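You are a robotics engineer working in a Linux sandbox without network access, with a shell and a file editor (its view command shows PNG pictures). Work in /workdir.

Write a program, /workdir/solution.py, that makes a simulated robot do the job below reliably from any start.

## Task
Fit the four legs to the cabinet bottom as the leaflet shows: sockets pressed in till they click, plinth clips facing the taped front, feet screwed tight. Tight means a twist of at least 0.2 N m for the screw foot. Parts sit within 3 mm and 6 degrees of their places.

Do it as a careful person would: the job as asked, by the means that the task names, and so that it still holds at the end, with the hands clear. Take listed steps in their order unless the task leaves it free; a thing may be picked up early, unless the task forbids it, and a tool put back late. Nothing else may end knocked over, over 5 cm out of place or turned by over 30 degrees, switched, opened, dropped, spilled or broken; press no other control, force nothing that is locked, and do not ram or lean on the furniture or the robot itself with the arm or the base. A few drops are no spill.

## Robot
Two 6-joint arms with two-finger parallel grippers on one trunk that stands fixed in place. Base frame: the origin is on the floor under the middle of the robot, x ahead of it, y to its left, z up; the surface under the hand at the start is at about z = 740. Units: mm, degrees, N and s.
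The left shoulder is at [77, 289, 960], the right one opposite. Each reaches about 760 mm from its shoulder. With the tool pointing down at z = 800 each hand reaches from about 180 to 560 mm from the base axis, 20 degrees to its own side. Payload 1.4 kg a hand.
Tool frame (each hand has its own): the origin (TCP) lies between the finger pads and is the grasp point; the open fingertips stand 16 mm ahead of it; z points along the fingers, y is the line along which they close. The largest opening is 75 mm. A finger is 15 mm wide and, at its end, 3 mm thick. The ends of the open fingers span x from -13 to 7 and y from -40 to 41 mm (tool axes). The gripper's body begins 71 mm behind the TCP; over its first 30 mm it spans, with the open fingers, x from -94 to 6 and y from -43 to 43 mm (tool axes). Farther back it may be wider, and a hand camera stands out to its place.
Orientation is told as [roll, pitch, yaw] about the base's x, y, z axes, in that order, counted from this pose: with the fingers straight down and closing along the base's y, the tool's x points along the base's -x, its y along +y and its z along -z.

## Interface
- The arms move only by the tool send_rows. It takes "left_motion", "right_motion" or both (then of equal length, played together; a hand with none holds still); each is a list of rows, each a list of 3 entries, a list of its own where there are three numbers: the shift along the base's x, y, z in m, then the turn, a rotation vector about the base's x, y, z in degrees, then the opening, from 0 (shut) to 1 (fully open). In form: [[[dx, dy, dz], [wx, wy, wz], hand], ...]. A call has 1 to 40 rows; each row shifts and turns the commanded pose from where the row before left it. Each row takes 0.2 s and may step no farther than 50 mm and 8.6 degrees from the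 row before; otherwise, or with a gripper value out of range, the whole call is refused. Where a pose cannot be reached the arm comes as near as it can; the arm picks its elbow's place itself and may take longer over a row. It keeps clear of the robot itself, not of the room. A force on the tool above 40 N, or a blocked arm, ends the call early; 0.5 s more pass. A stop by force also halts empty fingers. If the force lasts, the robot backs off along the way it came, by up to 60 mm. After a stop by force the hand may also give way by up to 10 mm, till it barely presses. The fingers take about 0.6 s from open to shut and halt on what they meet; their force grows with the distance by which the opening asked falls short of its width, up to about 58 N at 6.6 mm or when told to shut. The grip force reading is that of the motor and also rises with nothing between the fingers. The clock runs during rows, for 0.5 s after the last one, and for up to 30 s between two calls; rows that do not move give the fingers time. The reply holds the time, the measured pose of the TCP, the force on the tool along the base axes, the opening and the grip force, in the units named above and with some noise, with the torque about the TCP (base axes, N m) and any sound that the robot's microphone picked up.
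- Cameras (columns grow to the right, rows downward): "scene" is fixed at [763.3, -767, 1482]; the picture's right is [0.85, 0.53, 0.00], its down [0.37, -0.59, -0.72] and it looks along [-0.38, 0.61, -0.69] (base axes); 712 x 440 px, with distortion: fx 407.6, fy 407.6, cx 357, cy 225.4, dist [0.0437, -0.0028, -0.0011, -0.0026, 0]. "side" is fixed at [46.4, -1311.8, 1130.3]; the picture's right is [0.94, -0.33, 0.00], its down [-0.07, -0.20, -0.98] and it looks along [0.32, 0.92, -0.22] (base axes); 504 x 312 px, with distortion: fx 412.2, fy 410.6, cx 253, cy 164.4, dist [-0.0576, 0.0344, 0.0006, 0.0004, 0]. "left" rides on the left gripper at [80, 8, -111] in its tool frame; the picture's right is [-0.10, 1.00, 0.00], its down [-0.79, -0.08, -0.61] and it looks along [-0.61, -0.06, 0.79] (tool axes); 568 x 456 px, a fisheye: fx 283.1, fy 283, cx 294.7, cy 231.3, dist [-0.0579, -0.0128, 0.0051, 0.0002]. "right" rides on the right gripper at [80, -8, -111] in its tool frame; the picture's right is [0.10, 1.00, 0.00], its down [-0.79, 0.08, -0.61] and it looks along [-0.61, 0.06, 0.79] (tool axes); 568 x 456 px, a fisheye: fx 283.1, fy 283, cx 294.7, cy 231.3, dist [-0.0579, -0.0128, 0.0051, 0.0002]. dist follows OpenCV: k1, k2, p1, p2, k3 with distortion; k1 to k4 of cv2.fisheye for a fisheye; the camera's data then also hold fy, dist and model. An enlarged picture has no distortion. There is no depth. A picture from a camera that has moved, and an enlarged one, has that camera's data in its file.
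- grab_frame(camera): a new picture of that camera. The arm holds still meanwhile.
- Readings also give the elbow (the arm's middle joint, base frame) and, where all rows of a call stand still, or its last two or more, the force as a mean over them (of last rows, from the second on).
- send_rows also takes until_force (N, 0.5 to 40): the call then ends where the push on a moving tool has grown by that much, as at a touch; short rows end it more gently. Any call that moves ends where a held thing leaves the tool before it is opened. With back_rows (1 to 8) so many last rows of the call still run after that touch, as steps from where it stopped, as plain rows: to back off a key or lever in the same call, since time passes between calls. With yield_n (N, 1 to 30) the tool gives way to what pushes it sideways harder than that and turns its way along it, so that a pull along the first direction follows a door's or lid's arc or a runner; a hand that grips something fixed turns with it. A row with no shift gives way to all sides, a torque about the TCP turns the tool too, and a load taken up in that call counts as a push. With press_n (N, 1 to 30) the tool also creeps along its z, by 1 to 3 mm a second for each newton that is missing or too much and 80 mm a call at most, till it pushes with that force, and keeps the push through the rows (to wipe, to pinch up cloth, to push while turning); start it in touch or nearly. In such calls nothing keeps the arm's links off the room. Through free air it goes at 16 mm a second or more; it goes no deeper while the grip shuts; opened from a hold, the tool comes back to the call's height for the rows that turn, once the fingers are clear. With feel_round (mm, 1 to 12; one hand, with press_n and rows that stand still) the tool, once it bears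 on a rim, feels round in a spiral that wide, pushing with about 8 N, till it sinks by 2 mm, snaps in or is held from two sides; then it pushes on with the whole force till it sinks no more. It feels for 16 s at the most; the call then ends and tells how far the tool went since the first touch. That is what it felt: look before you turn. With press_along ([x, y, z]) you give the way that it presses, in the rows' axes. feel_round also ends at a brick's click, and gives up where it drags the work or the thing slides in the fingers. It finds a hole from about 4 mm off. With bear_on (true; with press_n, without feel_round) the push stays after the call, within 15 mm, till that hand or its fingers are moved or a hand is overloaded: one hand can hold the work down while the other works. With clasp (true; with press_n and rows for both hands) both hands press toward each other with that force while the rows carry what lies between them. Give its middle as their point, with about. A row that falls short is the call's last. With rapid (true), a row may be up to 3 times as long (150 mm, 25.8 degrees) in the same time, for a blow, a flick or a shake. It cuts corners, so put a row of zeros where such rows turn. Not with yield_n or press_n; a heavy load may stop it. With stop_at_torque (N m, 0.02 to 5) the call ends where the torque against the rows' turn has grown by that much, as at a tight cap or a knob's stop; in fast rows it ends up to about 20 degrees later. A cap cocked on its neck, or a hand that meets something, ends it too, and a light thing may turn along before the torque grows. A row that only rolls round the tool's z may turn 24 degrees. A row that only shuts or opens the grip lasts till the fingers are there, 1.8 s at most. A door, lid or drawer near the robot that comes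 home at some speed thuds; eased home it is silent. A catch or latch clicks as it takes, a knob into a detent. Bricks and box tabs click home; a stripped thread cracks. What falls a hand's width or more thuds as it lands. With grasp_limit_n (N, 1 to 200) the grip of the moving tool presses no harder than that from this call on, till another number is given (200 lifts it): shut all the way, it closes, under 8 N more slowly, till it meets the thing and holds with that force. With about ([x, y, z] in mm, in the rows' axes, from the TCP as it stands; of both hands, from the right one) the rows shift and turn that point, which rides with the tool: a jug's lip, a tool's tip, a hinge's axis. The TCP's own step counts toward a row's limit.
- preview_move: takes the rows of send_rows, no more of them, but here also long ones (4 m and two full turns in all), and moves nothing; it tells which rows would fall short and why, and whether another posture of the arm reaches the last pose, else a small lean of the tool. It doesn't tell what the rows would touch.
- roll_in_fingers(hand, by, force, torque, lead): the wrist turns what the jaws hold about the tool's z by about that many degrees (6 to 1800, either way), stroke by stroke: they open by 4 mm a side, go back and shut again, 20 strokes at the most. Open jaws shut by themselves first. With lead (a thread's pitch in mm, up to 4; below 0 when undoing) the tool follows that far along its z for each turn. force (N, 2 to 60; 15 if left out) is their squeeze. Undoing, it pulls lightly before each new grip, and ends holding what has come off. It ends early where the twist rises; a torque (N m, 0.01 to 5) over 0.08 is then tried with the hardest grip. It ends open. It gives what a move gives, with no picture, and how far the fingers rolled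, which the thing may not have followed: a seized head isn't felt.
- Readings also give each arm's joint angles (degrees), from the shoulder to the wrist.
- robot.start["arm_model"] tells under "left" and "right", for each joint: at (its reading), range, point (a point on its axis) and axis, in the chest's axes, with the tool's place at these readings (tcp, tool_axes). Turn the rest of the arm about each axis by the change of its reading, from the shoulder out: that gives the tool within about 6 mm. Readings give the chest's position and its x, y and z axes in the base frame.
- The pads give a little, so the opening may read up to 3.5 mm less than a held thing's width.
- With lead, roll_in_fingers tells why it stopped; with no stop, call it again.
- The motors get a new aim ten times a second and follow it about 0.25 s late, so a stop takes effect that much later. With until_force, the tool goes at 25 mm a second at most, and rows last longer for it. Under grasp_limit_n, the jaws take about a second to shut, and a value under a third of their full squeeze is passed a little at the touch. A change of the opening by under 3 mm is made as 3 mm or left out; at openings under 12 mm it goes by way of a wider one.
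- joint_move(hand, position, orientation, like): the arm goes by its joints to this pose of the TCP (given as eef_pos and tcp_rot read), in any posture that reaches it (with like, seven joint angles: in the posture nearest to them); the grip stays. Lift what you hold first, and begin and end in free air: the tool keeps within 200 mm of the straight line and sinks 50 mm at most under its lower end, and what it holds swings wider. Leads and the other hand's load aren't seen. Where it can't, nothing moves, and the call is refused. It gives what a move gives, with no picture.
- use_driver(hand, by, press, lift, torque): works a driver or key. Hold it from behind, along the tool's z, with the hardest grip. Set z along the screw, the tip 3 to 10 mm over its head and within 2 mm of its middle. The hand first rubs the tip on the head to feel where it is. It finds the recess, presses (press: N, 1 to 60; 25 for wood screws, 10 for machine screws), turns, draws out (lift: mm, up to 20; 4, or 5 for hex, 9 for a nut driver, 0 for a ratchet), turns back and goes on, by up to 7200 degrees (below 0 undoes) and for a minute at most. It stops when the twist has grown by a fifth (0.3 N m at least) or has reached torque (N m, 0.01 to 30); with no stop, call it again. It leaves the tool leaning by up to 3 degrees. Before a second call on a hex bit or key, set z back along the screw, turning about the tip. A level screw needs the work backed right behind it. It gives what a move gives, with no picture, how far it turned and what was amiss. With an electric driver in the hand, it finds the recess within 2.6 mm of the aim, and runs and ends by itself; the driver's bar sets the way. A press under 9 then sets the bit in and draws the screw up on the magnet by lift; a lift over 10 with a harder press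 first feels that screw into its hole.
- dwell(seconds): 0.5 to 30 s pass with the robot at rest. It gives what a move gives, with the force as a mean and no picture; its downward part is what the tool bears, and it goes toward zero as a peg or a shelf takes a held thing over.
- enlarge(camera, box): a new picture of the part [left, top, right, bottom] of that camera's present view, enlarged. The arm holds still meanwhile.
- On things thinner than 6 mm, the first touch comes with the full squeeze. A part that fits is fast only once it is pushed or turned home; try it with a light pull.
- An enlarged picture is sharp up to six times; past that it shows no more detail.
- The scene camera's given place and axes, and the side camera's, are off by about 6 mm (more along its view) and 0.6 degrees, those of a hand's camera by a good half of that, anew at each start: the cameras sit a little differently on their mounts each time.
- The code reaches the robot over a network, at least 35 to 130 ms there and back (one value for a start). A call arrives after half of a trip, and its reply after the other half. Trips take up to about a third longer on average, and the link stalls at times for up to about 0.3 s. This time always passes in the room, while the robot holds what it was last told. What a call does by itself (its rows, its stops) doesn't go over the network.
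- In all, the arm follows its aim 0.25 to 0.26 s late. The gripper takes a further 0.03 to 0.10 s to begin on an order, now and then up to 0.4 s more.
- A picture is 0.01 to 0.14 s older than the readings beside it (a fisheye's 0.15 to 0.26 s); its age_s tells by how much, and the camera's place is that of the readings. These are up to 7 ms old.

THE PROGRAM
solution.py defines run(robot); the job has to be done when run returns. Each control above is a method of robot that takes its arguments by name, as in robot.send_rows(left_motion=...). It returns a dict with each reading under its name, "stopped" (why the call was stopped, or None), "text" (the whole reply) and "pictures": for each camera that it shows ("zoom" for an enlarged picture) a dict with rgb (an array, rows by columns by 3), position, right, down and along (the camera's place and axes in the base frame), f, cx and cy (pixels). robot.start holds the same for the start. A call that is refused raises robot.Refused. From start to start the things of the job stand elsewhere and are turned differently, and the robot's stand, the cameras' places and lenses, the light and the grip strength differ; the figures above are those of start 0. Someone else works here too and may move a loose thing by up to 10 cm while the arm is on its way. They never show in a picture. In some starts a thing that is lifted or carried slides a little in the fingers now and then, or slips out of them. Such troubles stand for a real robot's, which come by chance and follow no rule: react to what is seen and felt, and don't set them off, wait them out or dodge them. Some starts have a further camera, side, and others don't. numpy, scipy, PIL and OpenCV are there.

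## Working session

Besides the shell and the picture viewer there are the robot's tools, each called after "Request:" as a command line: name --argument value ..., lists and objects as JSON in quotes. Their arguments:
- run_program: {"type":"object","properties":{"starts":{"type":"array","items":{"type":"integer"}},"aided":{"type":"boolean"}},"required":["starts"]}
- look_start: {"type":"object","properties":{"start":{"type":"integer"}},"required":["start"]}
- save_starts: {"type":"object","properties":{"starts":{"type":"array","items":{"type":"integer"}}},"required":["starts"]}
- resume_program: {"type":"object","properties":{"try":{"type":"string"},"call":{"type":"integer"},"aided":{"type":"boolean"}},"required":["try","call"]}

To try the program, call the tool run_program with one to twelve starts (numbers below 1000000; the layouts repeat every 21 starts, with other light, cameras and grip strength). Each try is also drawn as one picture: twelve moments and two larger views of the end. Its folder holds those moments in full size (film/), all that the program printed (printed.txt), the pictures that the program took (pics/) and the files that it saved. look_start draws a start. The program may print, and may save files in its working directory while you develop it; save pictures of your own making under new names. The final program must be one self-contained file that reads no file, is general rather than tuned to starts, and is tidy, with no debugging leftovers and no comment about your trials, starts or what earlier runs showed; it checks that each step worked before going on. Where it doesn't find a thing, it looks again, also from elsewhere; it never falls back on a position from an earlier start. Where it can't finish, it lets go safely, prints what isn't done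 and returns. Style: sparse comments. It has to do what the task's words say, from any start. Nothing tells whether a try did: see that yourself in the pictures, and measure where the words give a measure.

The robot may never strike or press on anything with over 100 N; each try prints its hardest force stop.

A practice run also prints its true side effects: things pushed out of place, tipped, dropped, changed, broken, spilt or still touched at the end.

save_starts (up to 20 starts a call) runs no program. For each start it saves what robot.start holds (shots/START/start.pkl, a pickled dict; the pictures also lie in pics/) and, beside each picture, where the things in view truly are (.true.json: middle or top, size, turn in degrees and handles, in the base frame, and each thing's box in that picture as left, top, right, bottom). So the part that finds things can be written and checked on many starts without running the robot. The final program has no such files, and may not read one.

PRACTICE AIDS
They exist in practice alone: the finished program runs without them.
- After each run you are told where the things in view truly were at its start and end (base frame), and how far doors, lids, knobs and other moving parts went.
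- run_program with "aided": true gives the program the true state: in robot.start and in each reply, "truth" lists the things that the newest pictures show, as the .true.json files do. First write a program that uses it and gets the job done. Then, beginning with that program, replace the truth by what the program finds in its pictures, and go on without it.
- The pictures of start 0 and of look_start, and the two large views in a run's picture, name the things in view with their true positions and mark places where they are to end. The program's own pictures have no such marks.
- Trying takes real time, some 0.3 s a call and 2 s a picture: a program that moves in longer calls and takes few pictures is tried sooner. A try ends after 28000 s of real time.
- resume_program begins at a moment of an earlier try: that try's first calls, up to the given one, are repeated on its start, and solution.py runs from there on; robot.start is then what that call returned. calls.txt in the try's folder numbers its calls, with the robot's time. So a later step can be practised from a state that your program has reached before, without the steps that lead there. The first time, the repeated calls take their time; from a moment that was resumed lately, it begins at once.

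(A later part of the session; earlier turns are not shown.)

```bash
cd /workdir && cat src/g_job.py
```

```text
# ---------------------------------------------------------------- getting about and looking

# x, y toward the arm's own side, z, heading and tilt of the tool, for a panel at x = 480, y = 0
SIDE_VIEWS = [(430, 190, 930, 55, 15), (330, 320, 940, 0, 0), (420, 470, 930, -50, 15), (470, 400, 920, -15, 15),
              (480, 240, 920, 15, 15)]
MIDDLE_VIEWS = [(420, 190, 950, -55, 15), (320, 60, 950, -20, 0), (480, 90, 945, -30, 15)]
TALLEST = BOARD_Z + 100


class Scout:
    """Moves the arms through free air, and keeps what is known of the bench up to date."""

    def __init__(self, robot):
        self.link = Link(robot)
        self.arms = [Arm(self.link, name) for name in HANDS]
        self.bench = Bench()
        self.parked = set()
        self.leaflet_finder = None
        self.random = np.random.default_rng(0)

    def headroom(self, arm):
        """A function that tells how high the hand and its load are over everything, for a pose of the tool."""
        points = hand_points(max(arm.opening, arm.width()))
        if arm.load:
            points = np.r_[points, apply(arm.held(), arm.load.shape.corners[::3])]
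        relief = Relief(self.bench, self.bench.parts(), 15, floor=PANEL_Z + 10 if arm.load else TALLEST)
        return lambda M: relief.clearance(apply(M, points))

    def travel(self, arm, M, wait=2):
        """Goes straight up, across and straight down to M, with the other arm out of the way."""
        for other in self.arms:
            if other is not arm:
                self.park(other)
        self.parked.discard(arm)
        self.route(arm, M).send(wait)

    def park(self, arm):
        if arm not in self.parked:
            self.route(arm, tool_pose((270, arm.side * 470, 980), arm.side * 35 * DEG, 6 * DEG)).send()
            self.parked.add(arm)

    def route(self, arm, M):
        step = offset(arm.pose_at(arm.aim), M)
        if norm(step[:2]) < 8 and norm(step[3:]) < 8 * DEG:
            return arm.glide(M, 20)
        headroom = self.headroom(arm)

        def climb(q):
            start, path = arm.pose_at(q), [q]
            while headroom(arm.pose_at(path[-1])) < 14 and len(path) < 12:
                path.append(arm.joints_for(raised(start, 16 * len(path)))[0])
            return path

        up, down = climb(arm.aim), climb(arm.joints_for(M)[0])
        share = 0.5 - 0.5 * np.cos(np.linspace(0, np.pi, 25))[:, None]
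        arch = 2 * np.sqrt(share * (1 - share)) * np.eye(6)[1]
        paths = [up[-1] + share * (down[-1] - up[-1]) - arch * lift * DEG for lift in (0, 3, 6, 10, 16, 24)]
        across = max(paths, key=lambda path: min(12, *(headroom(arm.pose_at(q)) for q in path)))
        for path in (up, across, down[::-1]):
            if len(path) > 1:
                arm.sweep(path[1:])
        return arm

    def view_from(self, arm, M):
        """A whole picture from M, or from as near to it as is safe."""
        headroom = self.headroom(arm)
        for _ in range(30):
            if arm.joints_for(M)[1] > 5 and headroom(M) > 14:
                break
            M = frame(10 * unit((380, arm.side * 280, 980) - M[:3, 3])) @ M
        self.travel(arm, M, 3)
        return arm.look()

    def overview(self, arm, scatter=0):
        x, y = self.bench.panel.pose[:2, 3] if self.bench.panel else (440, 0)
        p = np.array([max(x, 400), y + arm.side * 90, 990]) + self.random.uniform(-scatter, scatter, 3) * (1, 1, 0.3)
        return self.view_from(arm, tool_pose(p, -arm.side * 30 * DEG, 15 * DEG))

    def calibrate(self, arm, scatter):
        """Learns the arm's errors by looking at the panel from many postures."""
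        bench = self.bench
        arm.errors, arm.sights, arm.gain = 0 * arm.errors, [], np.ones(3)
        view = self.overview(arm, scatter)
        view.balance(white_gain(view.raw[view.raw[..., 2] >= np.percentile(view.raw[..., 2], 92)]))
        pose = find_panel(view)
        if bench.panel is None:
            bench.panel = Body(PANEL, pose)
            self.leaflet_finder = LeafletFinder(bench.panel)
            bench.leaflet = self.leaflet_finder.nearest_pose()
        arm.find_fingers([view])
        view.pose = bench.panel.pose @ inv(pose) @ view.pose
        share, information = sight_panel(view, bench.panel, rough=True)
        if share < 0.7:
            raise Trouble('the panel does not show')
        top = apply(bench.panel.pose, np.stack(np.broadcast_arrays(np.arange(-80, 81, 20), np.c_[-100:101:20], 0), -1))
        uv, seen = view.project(top)
        seen[seen] = ~view.hidden(top[seen], ())
        arm.gain = white_gain(view.colours(uv, view.raw)[seen])
        arm.calibrate(view, information)
        first, headroom = [view], self.headroom(arm)
        for q in panel_poses(arm, bench.panel, 11, lambda M: headroom(M) > 10):
            self.travel(arm, arm.pose_at(q), 3)
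            view = arm.look()
            if len(first) < 4:
                first.append(view)
                if len(first) == 4:
                    arm.find_fingers(first)
            share, information = sight_panel(view, bench.panel)
            if share > 0.78:
                arm.calibrate(view, information)
                self.leaflet_finder.add(view)
        if len(arm.sights) < 8 or arm.misfit() > 1.5:
            raise Trouble('the views of the panel disagree')

    def prepare(self):
        for attempt in range(4):
            self.bench = Bench()
            try:
                for arm in self.arms:
                    self.calibrate(arm, 25 * attempt)
                    self.survey(arm.side)
                self.bench.leaflet = self.leaflet_finder.pose()
                if not self.follow_panel(self.arms[0]):
                    return
                print('The panel was moved during the calibration.')
            except Trouble as trouble:
                print(f'Calibration: {trouble}.')
        raise Trouble('the arms could not be calibrated')

    def follow_panel(self, arm):
        """Looks where the panel is, and moves what is on it along; tells whether it has gone far."""
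        bench = self.bench
        for attempt, viewer in enumerate([arm, *self.arms, *self.arms]):
            view = self.overview(viewer, 20 * attempt)
            for rough in (False, True):
                seen = Body(PANEL, find_panel(view, bench.panel.pose[:2, 3], 140) if rough else bench.panel.pose)
                fit([view], [seen], {seen: slack(12, 1, 0.2, 5)}, (), 25 if rough else 12, 2.5)
                pose = level(*seen.pose[:2, 3], PANEL_Z, yaw_of(seen.pose))
                on_it = [Body(part.shape, pose @ inv(bench.panel.pose) @ part.pose) for part in bench.on_panel()]
                fit([view], [seen], {seen: slack(5, 1, 0.2, 2)}, on_it, 4)
                if rate([view], seen, on_it)[0] > 0.65:
                    return bench.move_panel(level(*seen.pose[:2, 3], PANEL_Z, yaw_of(seen.pose))) > 5
        raise Trouble('the panel does not show')

    def survey(self, side, scatter=0):
        """Looks for loose parts on the left (1), in the middle (0) or on the right (-1)."""
        bench, views = self.bench, []
        x0, y0 = bench.panel.pose[:2, 3]
        for arm in self.arms:
            for x, y, z, heading, tilt in SIDE_VIEWS if side == arm.side else () if side else MIDDLE_VIEWS:
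                dx, dy, turned = self.random.uniform(-scatter, scatter, 3)
                arm.opening = FULL_OPENING
                place = (x + 0.7 * (x0 - 480) + dx, y0 + arm.side * y + dy, z)
                views.append(self.view_from(arm, tool_pose(place, (arm.side * heading + turned / 3) * DEG, tilt * DEG)))
                self.leaflet_finder.add(views[-1])
        near, far = sorted((y0 + side * 120, side * 640) if side else (y0 - 240, y0 + 240))
        for part in [part for part in bench.loose if near + 40 < part.middle()[1] < far - 40]:
            share = best_fit(nearest_views(views, part.middle()), part.kind, [part.pose], bench.bodies(part), 4)[0]
            if share < 0.45:
                bench.loose.remove(part)
        wanted = {kind: bench.missing(kind) for kind in KINDS}
        bench.loose += find_parts(views, (180, near), (800, far), wanted, bench.parts(), [bench.panel])

    def search(self, kind, pose):
        """Surveys the table, from this pose outward, till no part of the kind is missing."""
        sides = sorted((0, 1, -1), key=lambda side: abs(pose[1, 3] - self.bench.panel.pose[1, 3] - 380 * side))
        for scatter, side in itertools.product((15, 50, 80), sides):
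            self.survey(side, scatter)
            if not self.bench.missing(kind):
                return

    def sight_loose(self, arm, part):
        """Corrects a loose part's pose from close by."""
        view, others = arm.look(part.corners(), 25), self.bench.bodies(part)
        trials = []
        for pose in look_alikes(part.kind, part.pose):
            trial = Part(part.kind, pose)
            fit([view], [trial], {trial: slack(6, 2, 3, 10)}, others, 8)
            trials.append((*rate([view], trial, others), trial.pose))
        share, _, part.pose = max(trials, key=lambda trial: trial[1])
        if share < 0.45:
            self.bench.loose.remove(part)
            raise Lost('it is not where it was', part.pose)

    @staticmethod
    def sight_load(arm, view):
        """Corrects the load's pose in the hand; tells whether it has slid."""
        load, tool, before = arm.load, inv(arm.camera), arm.held()
        down, spin = -view.pose[2, :3], turn(EZ, 20 * DEG)
        poses = [load.pose, frame(7 * down) @ load.pose]
        poses += [tool @ turn(EY, angle * DEG) @ before for angle in (-12, 12)]
        if load.kind is TUBE:
            poses += [load.pose @ spin, load.pose @ inv(spin)]
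        lever, trials = load.pose[:3, 3] - tool[:3, 3], []
        modes = [np.r_[axis * spread, 0, 0, 0] for axis, spread in zip(tool[:3, :3].T, (2, 0.7, 2))]
        modes += [np.r_[np.cross(axis, lever), axis] * spread * DEG for axis, spread in zip(tool[:3, :3].T, (1, 4, 1))]
        modes.append(np.r_[0, 0, 0, load.pose[:3, 2]] * (0 if load.kind is SOCKET else 4 * DEG))
        for i, load.pose in enumerate(poses):
            fit([view], [load], {load: np.linalg.inv(np.transpose(modes) @ modes)}, reach=4)
            trials.append((rate([view], load)[1] * (1 if i else 1.06), load.pose))
        load.pose = max(trials, key=lambda trial: trial[0])[1]
        change = offset(before, arm.held())
        return norm(change[:3]) > 5 or norm(change[3:]) > 7 * DEG

    def sight_seat(self, arm, leg, seat):
        """Looks at the load and at what takes it; returns the seat as this arm finds it, or None."""
        bench, kind = self.bench, arm.load.kind
        if kind is SOCKET:
            known, prior, view = bench.panel, slack(3, 1, 0.2, 0.7), arm.look()
        else:
            known = bench.fitted[SOCKET if kind is TUBE else TUBE, leg]
            prior = slack(3, 1, 0.3 if kind is TUBE else 1.0, 1.5)
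            view = arm.look(np.r_[known.corners(), apply(arm.pose() @ arm.held(), arm.load.shape.corners)])
        if self.sight_load(arm, view):
            raise Trouble('it lies differently in the fingers')
        seen, others = Body(known.shape, known.pose), bench.parts(known)
        fit([view], [seen], {seen: prior}, others, 6)
        change = seen.pose @ inv(known.pose)
        entry = seat[:3, 3] + EZ * ENTRY[kind]
        shift = apply(change, entry) - entry
        if rate([view], seen, others)[0] > 0.35 and norm(shift) < 7:
            return nudge(seat, np.r_[shift, 0, 0, yaw_of(change) if kind in (SOCKET, TUBE) else 0])
        return None


# ---------------------------------------------------------------- the job

LOOK_HEIGHT = 20.0
# Heights over the seat: the one to go for, and the one that shows that the part has gone in so far.
STAGES = {SOCKET: [(3, 7.2)], TUBE: [(11, 18)], CLIP: [(60, 67), (42, 49)], FOOT: [(10, 17)]}
PITCH = 4.0 / (2 * np.pi)
THREAD_LENGTH = 16.0
TIGHT_TWIST = 0.5


class Job(Scout):
    def __init__(self, robot):
        super().__init__(robot)
        self.origin = None
        self.failed = []
        self.stalls = self.presses = 0

    def legs(self, kind):
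        """The legs that take this kind, the far ones first."""
        return sorted(LEGS[:kind.count], key=lambda leg: -apply(self.bench.panel.pose, (*leg, 0))[0])

    def work(self):
        self.prepare()
        for kind in KINDS:
            if self.bench.missing(kind):
                self.search(kind, self.bench.whereabouts(kind))
            for leg in self.legs(kind):
                self.install(kind, leg)

    def install(self, kind, leg):
        """Goes on step by step, whatever happens on the way, till the part is seen to be home."""
        self.failed, self.stalls, self.presses, lost, searches = [], 0, 0, None, 0
        for _ in range(60):
            try:
                if self.arm.opening == 0 and not self.arm.load:
                    self.release()
                if lost is not None:
                    searches += 1
                    self.search(kind, lost)
                    lost = None
                if self.advance(kind, leg):
                    return
            except (Trouble, np.linalg.LinAlgError) as trouble:
                print(f'{kind.name} at {leg}: {trouble}.')
                lost = getattr(trouble, 'pose', lost)
                if searches > 5:
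                    break
        raise Trouble(f'the {kind.name} at {leg} could not be fitted')

    def advance(self, kind, leg):
        """Takes the step that is due; tells whether the part is home."""
        bench, part = self.bench, self.bench.fitted.get((kind, leg))
        if self.arm.load:
            try:
                self.deliver(leg)
            except Lost as slip:
                part = Part(kind, slip.pose)
                if bench.miss(part, leg)[0] > 40:
                    raise
                # It may have fallen onto its leg.
                bench.fitted[kind, leg] = Part(kind, bench.seat_of(part, leg))
        elif part is None:
            self.fetch(kind, leg)
        elif self.inspect(part, leg):
            return True
        elif kind is FOOT and self.has_entered(part, leg):
            self.tighten(part, leg)
        else:
            bench.loose.append(bench.fitted.pop((kind, leg)))
        return False

    def choose(self, parts, leg):
        """The best (part, arm, grasp); grasps like failed ones are shunned, and loose neighbours ignored if need be."""
        here = self.arm.pose()

        def extra(arm, tool):
            alike = sum(norm(M[:3, 3] - tool[:3, 3]) < 25 and norm(M[:3, :3] - tool[:3, :3]) < 0.4 for M in self.failed)
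            return 4 * alike + (min(0.5, norm(here[:3, :3] - tool[:3, :3])) if arm is self.arm else 1)

        for unsteady, crowded in ((False, False), (True, False), (True, True)):
            planner = Planner(self.arms, self.bench, parts[0].kind, [part.pose for part in parts if unsteady])
            ways = [(cost + extra(arm, part.pose @ grasp.pose), part, arm, grasp) for part in parts for cost, arm, grasp
                    in planner.ways(part, leg, self.bench.fitted.values() if crowded else self.bench.parts(part))]
            if ways:
                return min(ways, key=lambda way: way[0])[1:]
        self.bench.loose.remove(parts[0])
        raise Lost('none can be reached', parts[0].pose)

    def hover(self, part, grasp):
        """The tool's pose over a grasp, with the fingertips clear of the part."""
        tips = apply(part.pose, grasp.points[:len(FINGER_POINTS)])[:, 2].min()
        return self.arm.within_reach(raised(part.pose @ grasp.pose, max(HOVER, part.corners()[:, 2].max() + 14 - tips)))

    def fetch(self, kind, leg):
        parts = [part for part in self.bench.loose if part.kind is kind]
        if not parts:
            raise Lost('none is in sight', self.bench.whereabouts(kind))
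        part, arm, grasp = self.choose([part for part in self.bench.on_panel() if part in parts] or parts, leg)
        for _ in range(4):
            self.arm, arm.opening = arm, grasp.opening
            self.travel(arm, self.hover(part, grasp))
            self.sight_loose(arm, part)
            part, arm, grasp = self.choose([part], leg)
            step = offset(self.arm.pose(), part.pose @ grasp.pose)
            if arm is self.arm and norm(step[:2]) < 30 and norm(step[3:]) < 20 * DEG:
                break
        self.arm = arm
        self.take(part, grasp)
        self.bench.loose.remove(part)
        self.origin = arm.pose(), part.corners()[:, 2].min()
        if not (self.has_entered(part, leg) and self.push_home(leg, self.bench.seat_of(part, leg))):
            arm.glide(raised(part.pose @ grasp.pose, 30), 10).send()

    def reach_for(self, part, grasp):
        """Brings the open fingers down beside the part; tells whether they got there."""
        arm, M, above = self.arm, part.pose @ grasp.pose, self.hover(part, grasp)
        arm.grasp, arm.opening = grasp, grasp.opening
        if norm(offset(arm.pose(), above) * (1, 1, 0, 100, 100, 100)) > 6:
            self.travel(arm, above, 1)
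        arm.settle(above, within=1.5, tries=2)
        arm.glide(raised(M, 10), 10).glide(M, 5).send(free=False)
        return norm(offset(arm.pose(), M)[:3]) < 6

    def squeeze(self):
        arm = self.arm
        arm.grip(0).send(0, False)
        return -4.5 < arm.width() - arm.grasp.width < 1.5

    def take(self, part, grasp):
        arm = self.arm
        if not (self.reach_for(part, grasp) and self.squeeze()):
            self.failed.append(part.pose @ grasp.pose)
            self.release()
            raise Trouble('the grasp missed')
        held = inv(grasp.pose)
        held[::2, 3] = (inv(arm.pose()) @ part.pose)[::2, 3]
        arm.load = Part(part.kind, inv(arm.camera) @ held)
        self.link.heard = ''

    def release(self):
        arm = self.arm
        arm.load = None
        arm.relax().queue([], 1).grip(arm.grasp.opening).glide(raised(arm.pose(), HOVER + 5)).send(2)

    def deliver(self, leg):
        arm, kind = self.arm, self.arm.load.kind
        planner = Planner(self.arms, self.bench, kind, [self.origin[0] @ arm.held()])
        goal = planner.destination(arm, arm.grasp.moved(inv(arm.held())), leg)
        if goal is None or self.stalls > 6:
            self.put_back()
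            raise Trouble('it has to be taken anew')
        pose, final, steady = goal
        self.travel(arm, arm.carrying(raised(pose, LOOK_HEIGHT + (ENTRY[kind] if final else 5))))
        if final:
            self.insert(leg, pose)
        elif self.sight_load(arm, arm.look(apply(arm.pose() @ arm.held(), arm.load.shape.corners))):
            raise Trouble('it lies differently in the fingers')
        else:
            self.set_down(pose, steady)

    def set_down(self, pose, steady=True):
        arm, kind = self.arm, self.arm.load.kind
        arm.glide(arm.carrying(raised(pose, 7))).send()
        arm.settle(arm.carrying(raised(pose, 7)), arm.held()[:3, 3], within=2, tries=2)
        arm.glide(arm.carrying(raised(pose, -3)), 3).send(free=False)
        if steady:
            self.bench.loose.append(Part(kind, pose))
        self.release()
        if not steady:
            raise Lost('it was left to settle', pose)

    def put_back(self):
        """Sets the load down where it was taken."""
        arm, (tool, ground) = self.arm, self.origin
        pose = tool @ arm.held()
        pose = raised(pose, ground - apply(pose, arm.load.shape.corners)[:, 2].min())
        self.failed.append(tool)
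        self.stalls = 0
        self.travel(arm, arm.carrying(raised(pose, 30)))
        self.set_down(pose)

    def height(self, seat):
        return (self.arm.pose() @ self.arm.held())[2, 3] - seat[2, 3]

    def insert(self, leg, seat):
        """Lines the load up by eye and fits it; each stall shifts the next try a little."""
        arm, kind, stalls = self.arm, self.arm.load.kind, self.stalls
        found = self.sight_seat(arm, leg, seat)
        if found is None and stalls % 2 == 0:
            self.stalls += not self.follow_panel(arm)
            raise Trouble('the seat does not show where it was')
        aside = 1.2 * np.sqrt(max(0, stalls - 1)) * np.array([np.cos(2.4 * stalls), np.sin(2.4 * stalls)])
        spin = (0, 0, 12, -12, 24, -24, 0)[stalls] * DEG if kind is TUBE else 0
        seat = nudge(seat if found is None else found, np.r_[aside, 0, 0, 0, spin])
        above = arm.carrying(raised(seat, ENTRY[kind] + 4))
        arm.glide(above, 6).send()
        arm.settle(above, arm.held()[:3, 3])
        if not (all(self.sink(seat, goal, limit) for goal, limit in STAGES[kind]) and self.push_home(leg, seat)):
            self.stalls += 1
            arm.relax().glide(arm.carrying(raised(seat, ENTRY[kind] + LOOK_HEIGHT)), 8).send(2)
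            raise Trouble('it does not go in')

    def sink(self, seat, goal, limit):
        """Lowers the load toward one height; if it stays over the other, pushes, and then stirs it about."""
        arm = self.arm
        tip, push = arm.held()[:3, 3], 9 if arm.load.kind is SOCKET else 5
        arm.glide(arm.carrying(raised(seat, goal)), 3).send(free=False)
        if self.height(seat) > limit:
            arm.bear((0, 0, -push), tip).send(free=False)
        if self.height(seat) > limit:
            for i in range(30):
                size, angle = 2 + i / 9, i * 36 * DEG
                arm.bear((size * np.cos(angle), size * np.sin(angle), -5), tip, 0.55 * np.sin(angle * 2 / 3), 1)
            arm.bear((0, 0, -push), tip).send(free=False)
        return self.height(seat) <= limit

    def push_home(self, leg, seat):
        """Takes a part that has entered to its seat and lets go; tells whether it had entered."""
        arm, kind = self.arm, self.arm.load.kind
        tip, part = arm.held()[:3, 3], Part(kind, seat)
        part.pose = self.bench.seat_of(part, leg)
        if kind is SOCKET:
            clicked = self.press_in()
            if not clicked and self.height(seat) > 8:
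                return False
            # One that was home already can't click again.
            self.presses += 1
            part.home = clicked or self.presses > 2
            self.failed.append(arm.pose())
        elif kind is FOOT:
            start = arm.pose() @ arm.held()
            part.pose = raised(part.pose, self.height(seat))
            self.wind([arm.carrying(start @ turn(EZ, -FIRST_TWIST * i / 7)) for i in range(1, 8)], tip, 4).send(free=False)
        else:
            arm.glide(arm.carrying(raised(seat, -2)), 6).send(free=False)
            arm.bear((0, 0, -8 if kind is TUBE else -4), tip).send(free=False)
            part.home = self.height(seat) < 2.5
        self.bench.fitted[kind, leg] = part
        arm.grasp = arm.grasp.moved(inv(arm.held()))
        self.release()
        return True

    def press_in(self):
        """Presses a socket harder and harder, easing off in between; tells whether it has clicked home."""
        arm, tip = self.arm, self.arm.held()[:3, 3]
        for push in (22, 28, 33):
            arm.bear((0, 0, -push), tip, rows=4).queue([], 3).bear((0, 0, -3), tip).send(2, False)
            if 'snap' in self.link.heard or 'click' in self.link.heard:
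                return True
        return False

    def wind(self, poses, point, push, twist=0.0):
        """Queues these poses of the tool, with a downward push and a clockwise twist at this point of it."""
        arm = self.arm
        path = [arm.chain.solve(arm.reading_for(M))[0] for M in poses]
        return arm.follow(path, (0, 0, -push), point, -twist)

    def sight_fitted(self, part, leg):
        """Corrects the pose of a part that should be on its leg."""
        arm, bench, kind = self.arm, self.bench, part.kind
        for again in (False, True):
            if again:
                self.follow_panel(arm)
                self.travel(arm, self.hover(part, arm.grasp))
            seen, others = Part(kind, part.pose), bench.bodies(part)
            view = arm.look(part.corners(), 30)
            fit([view], [seen], {seen: slack(2, 4, 1.5, 4)}, others, 7)
            share = rate([view], seen, others)[0]
            if share < 0.55:
                poses = [raised(bench.seat_of(part, leg), ENTRY[kind] * height) @ turn(EZ, spin * DEG)
                         for height in (0, 0.5, 1) for spin in range(0, 360, 45 if kind is CLIP else 360)]
                share, seen = best_fit([view], kind, [seen.pose] + poses, others, 10)
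            if share > 0.45 and norm(seen.pose[:2, 3] - part.pose[:2, 3]) < (25 if again and share > 0.65 else 6):
                part.pose = seen.pose
                return
        del bench.fitted[kind, leg]
        raise Lost('it is not on its leg', part.pose)

    def has_entered(self, part, leg):
        return (self.bench.miss(part, leg) < (7, STAGES[part.kind][-1][1] + 2, 9, 15)).all()

    def inspect(self, part, leg):
        """Tells whether a part is seen to be home, as it was felt to be."""
        self.sight_fitted(part, leg)
        limits = (6, 5 if part.kind is FOOT else 3.5, 4.5, 3.5 if part.kind is CLIP else 30)
        part.home &= (abs(self.bench.miss(part, leg)) < limits).all()
        if part.home:
            part.pose = self.bench.seat_of(part, leg)
        return part.home

    def tighten(self, part, leg):
        """Screws a foot down stroke by stroke, slowly near the end, till it is tight."""
        seat = self.bench.seat_of(part, leg)
        self.arm, grasp, first, last = Planner(self.arms, self.bench, FOOT).stroke(seat, self.arm)
        arm, tip = self.arm, inv(grasp.pose)[:3, 3]
        arm.grasp, arm.opening = grasp, grasp.opening
        part.pose = frame(part.pose[:3, 3], seat[:3, :3]) @ turn(EZ, first)
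        self.travel(arm, self.hover(part, grasp))
        self.sight_fitted(part, leg)
        x, y, z = part.pose[:3, 3]
        yaw, left = first, min(z - seat[2, 3], THREAD_LENGTH) / PITCH

        def at(angle, to_go):
            return frame((x, y, seat[2, 3] + PITCH * max(0, to_go)), seat[:3, :3]) @ turn(EZ, angle) @ grasp.pose

        def turned(meant):
            return meant / 2 + wrap(yaw - meant / 2 - yaw_of(inv(seat) @ arm.pose() @ inv(grasp.pose)))

        part.pose = at(yaw, left) @ inv(grasp.pose)
        there, creeping = self.reach_for(part, grasp), 0
        for _ in range(120):
            if not there or arm.opening and not self.squeeze() or left < -3 * np.pi:
                self.release()
                raise Trouble('the foot does not turn with the fingers')
            yaw -= turned(0)
            if creeping:
                axis = arm.pose() @ frame(tip)
                self.wind([nudge(axis, np.r_[np.zeros(5), -0.5 * DEG]) @ frame(-tip)], tip, 3, TIGHT_TWIST).send(2, False)
                gone = turned(0)
                part.home = gone < 0.4 * DEG and arm.twist() > 0.7 * TIGHT_TWIST
                creeping = creeping - 1 if arm.twist() < 0.4 * TIGHT_TWIST else 3
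            else:
                near = left < 210 * DEG
                span, pace = (yaw - last, 3 * DEG) if near else (min(yaw - last, left - 190 * DEG), 8 * DEG)
                self.wind([at(yaw - step, left - step) for step in np.r_[pace / 2:span:pace, span]], tip, 3)
                creeping = 3 * arm.send(free=False, stop_at_torque=0.15 if near else 0.3)
                gone = turned(span)
            yaw, left = yaw - gone, left - gone
            part.pose = at(yaw, left) @ inv(grasp.pose)
            if part.home:
                break
            if yaw < last + 2 * DEG:
                back = np.linspace(yaw, first, int((first - yaw) / (8.2 * DEG)) + 2)[1:]
                arm.relax().grip(grasp.width + 12)
                self.wind([at(angle, left) for angle in back], tip, 0).queue([], 2)
                yaw = first
        self.release()

    def clear_away(self):
        if self.arm.load:
            self.put_back()
        elif self.arm.opening == 0:
            self.release()
        for arm in self.arms:
            self.park(arm)

    def report(self):
        done = [key for key, part in self.bench.fitted.items() if part.home]
        undone = [f'{kind.name} at {leg}' for kind in KINDS for leg in LEGS[:kind.count] if (kind, leg) not in done]
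        print('Not done: ' + ', '.join(undone) if undone else 'All four legs are fitted.')


def run(robot):
    job = Job(robot)
    for stage in (job.work, job.clear_away):
        try:
            stage()
        except (Trouble, np.linalg.LinAlgError) as trouble:
            print(f'Giving up: {trouble}.')
    job.report()
```

```bash
cd /workdir && cat src/a_base.py src/b_shapes.py src/c_vision.py
```

```text
"""Fits four legs to a cabinet bottom: sockets, tubes, plinth clips, then feet.

Both arms are first calibrated by looking at the panel. Parts are found by fitting their
shapes to the hand cameras' pictures; a small planner chooses grasps, and set-downs where a
part has to change hands or be turned. Units: mm and radians; DEG marks degrees.
"""
import itertools

import cv2
import numpy as np
from scipy.spatial import ConvexHull
from scipy.spatial.transform import Rotation

DEG = np.pi / 180
EX, EY, EZ = np.eye(3)
HANDS = ('left', 'right')
TABLE_Z = 740.0
BOARD_Z = TABLE_Z + 9
PANEL_Z = TABLE_Z + 18
LEGS = [(-92, -104), (92, -104), (-92, 104), (92, 104)]
TOOL_DOWN = np.diag([-1.0, 1.0, -1.0])


class Trouble(Exception):
    """A step did not work out as planned."""


class Lost(Trouble):
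    """A part is no longer where it was last known to be."""

    def __init__(self, message, pose):
        super().__init__(message)
        self.pose = pose


# ---------------------------------------------------------------- poses

def norm(v):
    return float(np.linalg.norm(v))


def dot(a, b):
    return (a * b).sum(-1)


def unit(v):
    v = np.asarray(v, float)
    return v / (np.linalg.norm(v, axis=-1, keepdims=True) + 1e-12)


def wrap(angle, period=2 * np.pi):
    return (angle + period / 2) % period - period / 2


def rot(vector):
    return cv2.Rodrigues(np.array(vector, float))[0]


def rotvec(R):
    return Rotation.from_matrix(R).as_rotvec()


def frame(p=(0, 0, 0), R=None):
    M = np.eye(4)
    M[:3, 3] = p
    if R is not None:
        M[:3, :3] = R
    return M


def turn(axis, angle):
    return frame(R=rot(axis * angle))


def level(x, y, z, yaw=0.0):
    return frame((x, y, z), rot(EZ * yaw))


def inv(M):
    return frame(-M[:3, :3].T @ M[:3, 3], M[:3, :3].T)


def apply(M, points):
    return np.asarray(points, float) @ M[:3, :3].T + M[:3, 3]


def nudge(M, step):
    """M shifted and turned about its own origin, in the outer frame's axes."""
    return frame(M[:3, 3] + step[:3], rot(step[3:]) @ M[:3, :3])


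def offset(A, B):
    """The step that nudges A onto B."""
    return np.r_[B[:3, 3] - A[:3, 3], rotvec(B[:3, :3] @ A[:3, :3].T)]


def raised(M, dz):
    return frame(M[:3, 3] + EZ * dz, M[:3, :3])


def yaw_of(M):
    return float(np.arctan2(M[1, 0] - M[0, 1], M[0, 0] + M[1, 1]))


def lean_of(M):
    return float(np.arccos(np.clip(M[2, 2], -1, 1)))


def tool_pose(p, heading, tilt):
    """Fingers down, then leaned by tilt toward the heading, with the camera behind them."""
    return frame(p, rot(EZ * heading) @ rot(-EY * tilt) @ TOOL_DOWN)


# ---------------------------------------------------------------- shapes

def circle(r, z, n=40, phase=0.0):
    a = phase + np.arange(n) * 2 * np.pi / n
    return np.c_[r * np.cos(a), r * np.sin(a), np.full(n, float(z))]


def hexagon(across, z):
    """Two of the flats face along x."""
    return circle(across / np.sqrt(3), z, 6, 30 * DEG)


def rounded(width, depth, r, z):
    points = []
    for k, (sx, sy) in enumerate(((1, 1), (-1, 1), (-1, -1), (1, -1))):
        for a in (k + np.linspace(0, 1, 5)) * np.pi / 2:
            points.append((sx * (width / 2 - r) + r * np.cos(a), sy * (depth / 2 - r) + r * np.sin(a), z))
    return np.array(points)


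def rectangle(x0, x1, y0, y1, z):
    return np.array([(x0, y0, z), (x1, y0, z), (x1, y1, z), (x0, y1, z)], float)


def box(x0, x1, y0, y1, z0, z1):
    return np.r_[rectangle(x0, x1, y0, y1, z0), rectangle(x0, x1, y0, y1, z1)]


class Shape:
    """A union of convex pieces, with points sampled along the edges that show in pictures."""

    def __init__(self, colour=None, spacing=2.5, roughness=0.0):
        self.colour, self.spacing, self.roughness = colour, spacing, roughness
        self.pieces, self.samples = [], []

    def solid(self, *loops):
        self.pieces.append(np.vstack(loops))

    def edge(self, a, b, normal_a, normal_b, smooth=False):
        count = max(1, round(norm(b - a) / self.spacing))
        for t in (np.arange(count) + 0.5) / count:
            self.samples.append(np.r_[a + t * (b - a), unit(b - a), normal_a, normal_b, smooth])

    def skin(self, loops, first=True, last=True):
        """Edges of the surface through these loops; first and last close it with flat caps."""
        loops = list(loops)
        if first:
            loops.insert(0, 0 * loops[0] + loops[0].mean(0))
        if last:
            loops.append(0 * loops[-1] + loops[-1].mean(0))
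        L = np.array(loops)
        N = np.roll(L, -1, 1)
        normals = unit(np.cross(N[1:] - L[:-1], L[1:] - N[:-1]))
        for i, j in np.ndindex(normals.shape[:2]):
            bend = normals[i, j] @ normals[i, j - 1]
            if bend < 0.9999:
                self.edge(L[i, j], L[i + 1, j], normals[i, j - 1], normals[i, j], bend > 0.7)
            if i:
                self.edge(L[i, j], N[i, j], normals[i - 1, j], normals[i, j], normals[i - 1, j] @ normals[i, j] > 0.95)

    def done(self):
        planes, self.firsts = [], []
        for piece in self.pieces:
            self.firsts.append(sum(map(len, planes)))
            equations = ConvexHull(piece).equations
            planes.append(equations[np.unique(equations.round(4), axis=0, return_index=True)[1]])
        self.planes = np.vstack(planes)
        self.corners = np.vstack(self.pieces)
        self.centre = (self.corners.min(0) + self.corners.max(0)) / 2
        self.radius = np.linalg.norm(self.corners - self.centre, axis=1).max()
        if self.samples:
            S = np.array(self.samples)
            S = S[self.distance(S[:, :3]) > -0.3]
            self.points, self.tangents, self.normal_a, self.normal_b = (S[:, i:i + 3] for i in (0, 3, 6, 9))
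            self.smooth = S[:, 12] > 0
        return self

    def distance(self, points):
        """A lower bound of each point's distance to the shape; negative inside."""
        d = points @ self.planes[:, :3].T + self.planes[:, 3]
        return np.maximum.reduceat(d, self.firsts, axis=-1).min(-1)

    def hides(self, eye, points, grow=0.0):
        """Which of the sight lines from eye to the points run through the shape."""
        rays = points - eye
        out = np.zeros(len(points), bool)
        t = np.clip(rays @ (self.centre - eye) / (rays ** 2).sum(1), 0, 1)
        near = np.linalg.norm(eye + rays * t[:, None] - self.centre, axis=1) < self.radius + abs(grow)
        if near.any():
            slope = rays[near] @ self.planes[:, :3].T + 1e-12
            t = (grow - self.planes[:, :3] @ eye - self.planes[:, 3]) / slope
            enter = np.maximum.reduceat(np.where(slope < 0, t, 0), self.firsts, axis=1)
            leave = np.minimum.reduceat(np.where(slope > 0, t, 1), self.firsts, axis=1)
            out[near] = (np.maximum(enter, 0) < np.minimum(leave, 1)).any(1)
        return out

    def filling(self, step):
        """Grid points inside the shape."""
        lo, hi = self.corners.min(0), self.corners.max(0)
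        axes = [np.linspace(a + 1, b - 1, max(2, int((b - a) / step) + 1)) for a, b in zip(lo, hi)]
        grid = np.stack(np.meshgrid(*axes), -1).reshape(-1, 3)
        return grid[self.distance(grid) < 0]


def socket_shape():
    """Origin under the flange; the dowels lie along y."""
    s = Shape('black')
    plate = [rounded(52, 66, 7.8, 0), rounded(52, 66, 7.8, 2.8), rounded(51.2, 65.2, 7.4, 3.2)]
    s.solid(*plate)
    s.skin(plate)
    collar = [hexagon(38.1, 3.2), hexagon(38.1, 27), hexagon(29.8, 27), hexagon(26.8, 25.5), hexagon(26.8, 3.2)]
    s.skin(collar, False, False)
    for j in range(6):
        s.solid(*[loop[[j - 1, j]] for loop in collar])
    for y in (-16, 16):
        dowel = [circle(r, z, 16) + (0, y, 0) for r, z in ((2.8, -10), (3.8, -8.5), (3.8, 0))]
        s.solid(*dowel)
        s.skin(dowel, True, False)
    return s.done()


def tube_shape():
    """Origin at the hexagonal end."""
    s = Shape('grey')
    spigot = [hexagon(23.4, 0), hexagon(26.1, 1.5), hexagon(26.1, 24.5)]
    s.solid(*spigot)
    s.skin(spigot, True, False)
    s.solid(circle(16, 24.5, 20), circle(16, 78, 20))
    s.solid(circle(14, 78, 20), circle(14, 96, 20))
    s.skin([circle(16, 24.5), circle(16, 78), circle(14.1, 78), circle(14.1, 94), circle(13.1, 96)])
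    return s.done()


def foot_shape():
    """Origin at the mouth of the neck; the fluted rim is taken as round."""
    s = Shape('black', roughness=0.35)
    profile = [(18.7, 0), (18.7, 27), (27.8, 34), (28.6, 34), (28.6, 44)]
    for i in (0, 1, 3):
        s.solid(circle(*profile[i], 20), circle(*profile[i + 1], 20))
    s.skin([circle(r, z) for r, z in profile])
    return s.done()


def clip_shape():
    """Origin under the middle of the ring; the plate faces -y."""
    s = Shape('orange')
    wall = np.array([(16.7, 0), (20.7, 0), (20.7, 20), (16.7, 20)])
    loops = [np.c_[wall[:, 0] * np.cos(a), wall[:, 0] * np.sin(a), wall[:, 1]] for a in np.linspace(420, 120, 31) * DEG]
    s.skin(loops)
    for i in range(0, 30, 3):
        s.solid(loops[i], loops[i + 1], loops[i + 2], loops[i + 3])
    for x, y0, y1 in ((7, -28, -18), (21.9, -31.9, -27.9)):
        s.solid(box(-x, x, y0, y1, 0, 20))
        s.skin([rectangle(-x, x, y0, y1, 0), rectangle(-x, x, y0, y1, 20)])
    return s.done()


def panel_shape():
    """Origin in the middle of the top; the tape lies toward -y."""
    s = Shape('white', 6.0)
    s.solid(box(-132, 132, -150, 150, -18, 0))
    top = rectangle(-132, 132, -149, 150, 0)
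    for a, b in zip(top, np.roll(top, -1, 0)):
        outward = unit(np.cross(b - a, EZ))
        s.edge(a, b, EZ, outward)
        s.edge(a - 18 * EZ, b - 18 * EZ, outward, -EZ)
    holes = [circle(4, 0, 16) + (x, y + d, 0) for (x, y), d in itertools.product(LEGS, (-16, 16))]
    for loop in [rectangle(-50, 50, -144, -120, 0)] + holes:
        for a, b in zip(loop, np.roll(loop, -1, 0)):
            s.edge(a, b, EZ, unit(EZ - 0.01 * unit(np.cross(b - a, EZ))))
    return s.done()


# z, far edge in x, and the inner and outer face's distance from the pad
FINGER_SECTIONS = [(-74, -94, 4, 28), (-51.5, -94, 4.1, 23), (-35.1, -54.2, 3.1, 16.2), (-17.5, -33.7, 1, 8.9),
                   (-7.5, -24.7, 0.5, 6.3), (5.5, -13.1, 0, 4.3), (13.5, -5.3, 0, 2.8)]


def finger_shape(sides, gap=0.0):
    """Fingers in tool axes, with their pads this far apart."""
    s = Shape('black')
    for side in sides:
        loops = [rectangle(x, 6, *sorted((side * (gap / 2 + inner), side * (gap / 2 + outer))), z)
                 for z, x, inner, outer in FINGER_SECTIONS]
        for pair in zip(loops, loops[1:]):
            s.solid(*pair)
        s.skin(loops[2:], False, True)
    return s.done()


def palm_shape():
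    s = Shape()
    s.solid(box(-96, 7, -45, 45, -87, -61))
    s.solid(box(-94, -70, -25, 25, -112, -87))
    s.solid(circle(31, -87, 12) - EX * 44, circle(31, -200, 12) - EX * 44)
    return s.done()


# ---------------------------------------------------------------- pictures

def camera_pose(picture):
    u, _, vt = np.linalg.svd(np.array([picture['right'], picture['down'], picture['along']], float).T)
    return frame(picture['position'], u @ vt)


def ramp(x, lo, hi):
    return np.clip((x - lo) / (hi - lo), 0, 1)


class Body:
    def __init__(self, shape, pose):
        self.shape, self.pose = shape, pose


class View:
    """A picture, the camera's pose, and the bodies that ride with the camera (in its frame)."""

    def __init__(self, picture, pose, gain=(1, 1, 1), riders=()):
        self.pose, self.riders = pose, list(riders)
        self.focal = np.array([picture['f'], picture.get('fy', picture['f'])], float)
        self.centre = np.array([picture['cx'], picture['cy']], float)
        self.model, self.dist = picture.get('model'), picture.get('dist')
        self.raw = np.asarray(picture['rgb'])
        self.size = np.array(self.raw.shape[1::-1])
        self.balance(gain)

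    def balance(self, gain):
        self.rgb = cv2.GaussianBlur(self.raw.astype(np.float32), (0, 0), 0.7) * np.float32(gain)
        red, green, blue = self.rgb[::4, ::4].transpose(2, 0, 1)
        wood = (red > 1.2 * blue + 4) & (red < 1.6 * green) & (red > green)
        self.wood = float(np.percentile(green[wood], 70)) if wood.mean() > 0.03 else 0.65 * float(np.percentile(green, 85))

    def pixels(self, X):
        """Pixels of points given in the camera's frame."""
        if self.model == 'fisheye':
            r = np.hypot(X[..., 0], X[..., 1]) + 1e-9
            a = np.arctan2(r, X[..., 2])
            k, a2 = self.dist, a * a
            u = X[..., :2] * (a * (1 + a2 * (k[0] + a2 * (k[1] + a2 * (k[2] + a2 * k[3])))) / r)[..., None]
        else:
            u = X[..., :2] / np.maximum(X[..., 2:], 1e-3)
        return u * self.focal + self.centre

    def project(self, points):
        """Pixels of base-frame points, and which of them lie in the picture."""
        X = apply(inv(self.pose), points)
        uv = self.pixels(X)
        ahead = X[..., 2] > 0.45 * np.linalg.norm(X, axis=-1)
        return uv, ahead & (uv > 3).all(-1) & (uv < self.size - 4).all(-1)

    def colours(self, uv, image=None):
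        uv = uv.astype(np.float32)
        return cv2.remap(self.rgb if image is None else image, uv[..., 0], uv[..., 1], cv2.INTER_LINEAR,
                         borderMode=cv2.BORDER_REPLICATE)

    def likeness(self, rgb, colour):
        """How well each colour fits the named one, from 0 to 1."""
        red, green, blue = np.moveaxis(rgb, -1, 0)
        warm = (red - blue) / (red + blue + 12)
        light = green / self.wood
        if colour == 'orange':
            return ramp((red - green) / (red + green + 10), 0.19, 0.28)
        if colour == 'yellow':
            return ramp((np.minimum(red, green) - blue) / (green + 10), 0.35, 0.5) * ramp(green / (red + 1), 0.9, 0.98)
        if colour == 'white':
            return ramp(warm, 0.14, 0.07) * ramp(light, 0.75, 1.05)
        plain = ramp(warm + 0.17 * light, 0.27, 0.19) * ramp(warm, -0.26, -0.17)
        if colour == 'grey in any light':
            return ramp(warm + 0.17 * np.minimum(light, 1), 0.37, 0.26) * ramp(warm, -0.3, -0.2) * ramp(light, 0.02, 0.08)
        if colour == 'grey':
            return plain * ramp(light, 0.08, 0.2) * ramp(light, 1.5, 1.2)
        return np.maximum(ramp(light, 0.3, 0.18), plain * ramp(light, 0.65, 0.42))

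    def placed(self, body):
        return self.pose @ body.pose if body in self.riders else body.pose

    def hidden(self, points, bodies, but=None, grow=0.6):
        out = np.zeros(len(points), bool)
        for body in itertools.chain(self.riders, bodies):
            if body is not but:
                back = inv(self.placed(body))
                out |= body.shape.hides(apply(back, self.pose[:3, 3]), apply(back, points), grow)
        return out


class Edges:
    """The edges of one body as one view should show them, and what the picture has across each."""

    def __init__(self, view, body, others, reach):
        self.view, self.body = view, body
        shape, M = body.shape, view.placed(body)
        eye = apply(inv(M), view.pose[:3, 3])
        sight = unit(eye - shape.points)
        a, b = (sight * shape.normal_a).sum(1), (sight * shape.normal_b).sum(1)
        contour = a * b <= 0
        index = np.flatnonzero(contour | ((np.minimum(a, b) > 0.12) & ~shape.smooth))
        world = apply(M, shape.points[index])
        keep = view.project(world)[1] & ~shape.hides(eye, shape.points[index], -0.25)
        keep[keep] = ~view.hidden(world[keep], others, body)
        index = index[keep]
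        self.count = len(index)
        if not self.count:
            return
        self.points = P = shape.points[index]
        outward = unit(np.cross(shape.tangents[index], sight[index]))
        first, second = shape.normal_a[index], shape.normal_b[index]
        facing = second - first * dot(first, second)[:, None] if shape.colour == 'white' else first + second
        outward *= np.where((outward * facing).sum(1) < 0, -1, 1)[:, None]
        self.outer = contour[index] & ~shape.hides(eye, eye + (P + 0.8 * outward - eye) * 3)
        if shape.colour == 'white':
            self.outer = (second[:, 2] > 0.5) | (self.outer & (first[:, 2] > 0.5))
        # Faces that are seen at a slant mirror the light, those that face upward most of all.
        glancing = (0.55, 0) if view.model else (0.85, 0.45)
        self.shiny = ~shape.smooth[index] & np.any([(c > 0) & (c < np.where(n @ M[2, :3] > 0.7, *glancing))
                                                    for c, n in ((a[index], first), (b[index], second))], 0)
        self.uv, ahead, aside = view.project(apply(M, np.array([P, P + 0.1 * shape.tangents[index], P + 0.1 * outward])))[0]
        along = unit(ahead - self.uv)
        self.normal = along[:, ::-1] * (1, -1)
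        self.normal *= np.where(((aside - self.uv) * self.normal).sum(1) < 0, -1, 1)[:, None]
        self.scale = float(np.median(np.linalg.norm(aside - self.uv, axis=1))) * 10
        self.clear = np.minimum(1, np.linalg.norm(ahead - self.uv, axis=1) * 10 * shape.spacing / 2.5)
        self.measure(along, int(np.ceil(reach * self.scale)) + 5)

    def measure(self, along, half):
        view, colour = self.view, self.body.shape.colour
        self.steps = np.arange(-half, half + 1.0)
        line = self.uv[:, None] + self.steps[:, None] * self.normal[:, None]
        rgb = sum(view.colours(line + k * along[:, None]) for k in (-1, 0, 1)) / 3
        slope = np.gradient(rgb, axis=1)
        like = view.likeness(rgb, colour)
        inside, outside = np.roll(like, 3, 1), np.roll(like, -3, 1)
        if colour == 'grey' and view.model is None:
            inside = np.maximum(inside, 0.8 * np.roll(view.likeness(rgb, 'grey in any light'), 3, 1))
        size = np.linalg.norm(slope, axis=2) / 1.73
        if colour == 'white':
            size, gate = np.maximum(-slope[..., 2], 0), 0.3 + 0.7 * inside
        else:
            change = ramp(slope.sum(2), -1, 1) if colour == 'black' else 1 - 0.6 * np.minimum(inside, outside)
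            gate = np.where(self.outer[:, None], (0.15 + 0.85 * inside) * (0.2 + 0.8 * change),
                            0.6 * np.minimum(inside, outside))
            if colour == 'black':
                gate[self.shiny] = np.maximum(gate, np.where(self.outer[:, None], 0.6, 0.6 * np.maximum(inside, outside)))[self.shiny]
        before, after = np.roll(size, 1, 1), np.roll(size, -1, 1)
        peak = (size > before) & (size >= after) & (abs(self.steps) < half - 2)
        contrast = (size / (2.0 + 0.03 * rgb.mean(2))) ** 2
        self.strength = peak * gate * contrast / (1 + contrast) * (0.7 + 0.3 * size / (size.max(1, keepdims=True) + 1e-6))
        self.place = self.steps + peak * 0.5 * (after - before) / np.maximum(2 * size - before - after, 1e-6)

    def best_shift(self, reach):
        """The shift in the picture that lays most edges on something."""
        span = reach * self.scale
        step = max(1.0, span / 12)
        grid = np.arange(-span, span + 0.1, step)
        shifts = np.stack(np.meshgrid(grid, grid), -1).reshape(-1, 2)
        width = 2 * int(step + 0.7) + 1
        wide = cv2.blur(cv2.dilate(self.strength.astype(np.float32), np.ones((1, width))), (width, 1))
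        columns = np.clip(np.rint(self.normal @ shifts.T - self.steps[0]).astype(int), 0, len(self.steps) - 1)
        votes = self.clear @ np.take_along_axis(wide, columns, 1)
        return shifts[np.argmax(votes * (1 - 0.1 * (shifts ** 2).sum(1) / span ** 2))]

    def match(self, window, shift=(0, 0)):
        expected = self.normal @ shift
        self.window = max((window + self.body.shape.roughness) * self.scale, 1.2)
        merit = self.strength * np.exp(-0.5 * ((self.place - expected[:, None]) / self.window) ** 2)
        pick = (np.arange(self.count), merit.argmax(1))
        self.found = self.place[pick]
        self.weight = self.strength[pick] * (abs(self.found - expected) < 2.5 * self.window) * self.clear

    def linearise(self):
        """Residuals in pixels, and their slopes for steps of the body and of the camera."""
        view, M = self.view, self.view.placed(self.body)
        world = apply(M, self.points)
        X = apply(inv(view.pose), world)
        uv = view.pixels(np.array([X, X + 0.01 * EX, X + 0.01 * EY, X + 0.01 * EZ]))
        slope = ((uv[1:] - uv[0]) * self.normal).sum(2).T * 100
        residual = ((uv[0] - self.uv) * self.normal).sum(1) - self.found
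        if self.body in view.riders:
            return residual, np.c_[slope, np.cross(X - self.body.pose[:3, 3], slope)], None
        slope = slope @ view.pose[:3, :3].T
        return (residual, np.c_[slope, np.cross(world - M[:3, 3], slope)],
                -np.c_[slope, np.cross(world - view.pose[:3, 3], slope)])

    def support(self):
        """The weight of the outline that lies on an edge of the picture, of the whole outline, and all edges' merit."""
        near = np.exp(-0.5 * (self.place / max(0.9, (0.45 + self.body.shape.roughness) * self.scale)) ** 2)
        found = np.minimum(1, np.where(self.outer, 1.4, 2.2) * (self.strength * near).max(1))
        weight = self.clear * self.outer
        return weight @ found, weight.sum(), self.clear @ (found - 0.15)


def slack(xy, z, lean, yaw):
    """Prior information from the spreads of a pose, in mm and degrees."""
    return np.diag(1 / np.array([xy, xy, z, lean * DEG, lean * DEG, yaw * DEG]) ** 2)


def slack_along(R, shifts, turns):
    """The same, for spreads along and about the axes of R."""
    axes = np.kron(np.eye(2), R)
    return axes @ np.diag(1 / np.r_[shifts, np.array(turns) * DEG] ** 2) @ axes.T


def all_edges(views, targets, others, reach):
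    riders = {body for view in views for body in view.riders}
    blockers = [body for body in dict.fromkeys([*targets, *others]) if body not in riders]
    sets = [Edges(view, body, blockers, reach) for view in views for body in targets
            if body in view.riders or body not in riders]
    return [edges for edges in sets if edges.count > 5]


def rate(views, body, others=()):
    """The share of the body's outline that the views show, and a merit to choose between poses by."""
    found, whole, merit = np.sum([(0, 0, 0)] + [edges.support() for edges in all_edges(views, [body], others, 1)], 0)
    return found / (whole + 4), merit


def fit(views, targets, loose, others=(), reach=5.0, finest=0.4):
    """Moves the loose bodies and views so that the targets' edges lie on those of the pictures.

    loose maps each to its prior information. Returns the information of each after the fit.
    """
    index = {thing: slice(6 * i, 6 * i + 6) for i, thing in enumerate(loose)}
    first = {thing: thing.pose for thing in loose}
    windows = [reach * 0.4]
    while windows[-1] > finest * 1.01:
        windows.append(max(finest, windows[-1] * 0.55))
    for stage, window in enumerate(windows + [finest]):
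        sets = all_edges(views, targets, others, reach * 1.3 if stage == 0 else window * 2.5)
        for edges in sets:
            edges.match(window, edges.best_shift(reach) if stage == 0 and reach > 1.5 else (0, 0))
        for step in range(4):
            H, g = np.zeros((6 * len(loose),) * 2), np.zeros(6 * len(loose))
            for thing, prior in loose.items():
                H[index[thing], index[thing]] = prior
                g[index[thing]] = prior @ offset(first[thing], thing.pose)
            for edges in sets:
                residual, by_body, by_view = edges.linearise()
                width = edges.window * (4 if step == 0 and stage == 0 else 0.6)
                weight = edges.weight / (1 + (residual / width) ** 2) / (0.5 * edges.window) ** 2
                slopes = [(index[t], J) for t, J in ((edges.body, by_body), (edges.view, by_view))
                          if t in loose and J is not None]
                for rows, A in slopes:
                    g[rows] += A.T @ (weight * residual)
                    for columns, B in slopes:
                        H[rows, columns] += A.T @ (weight[:, None] * B)
            change = -np.linalg.solve(H, g)
            for thing in loose:
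                thing.pose = nudge(thing.pose, change[index[thing]])
    return {thing: H[rows, rows] for thing, rows in index.items()}
```

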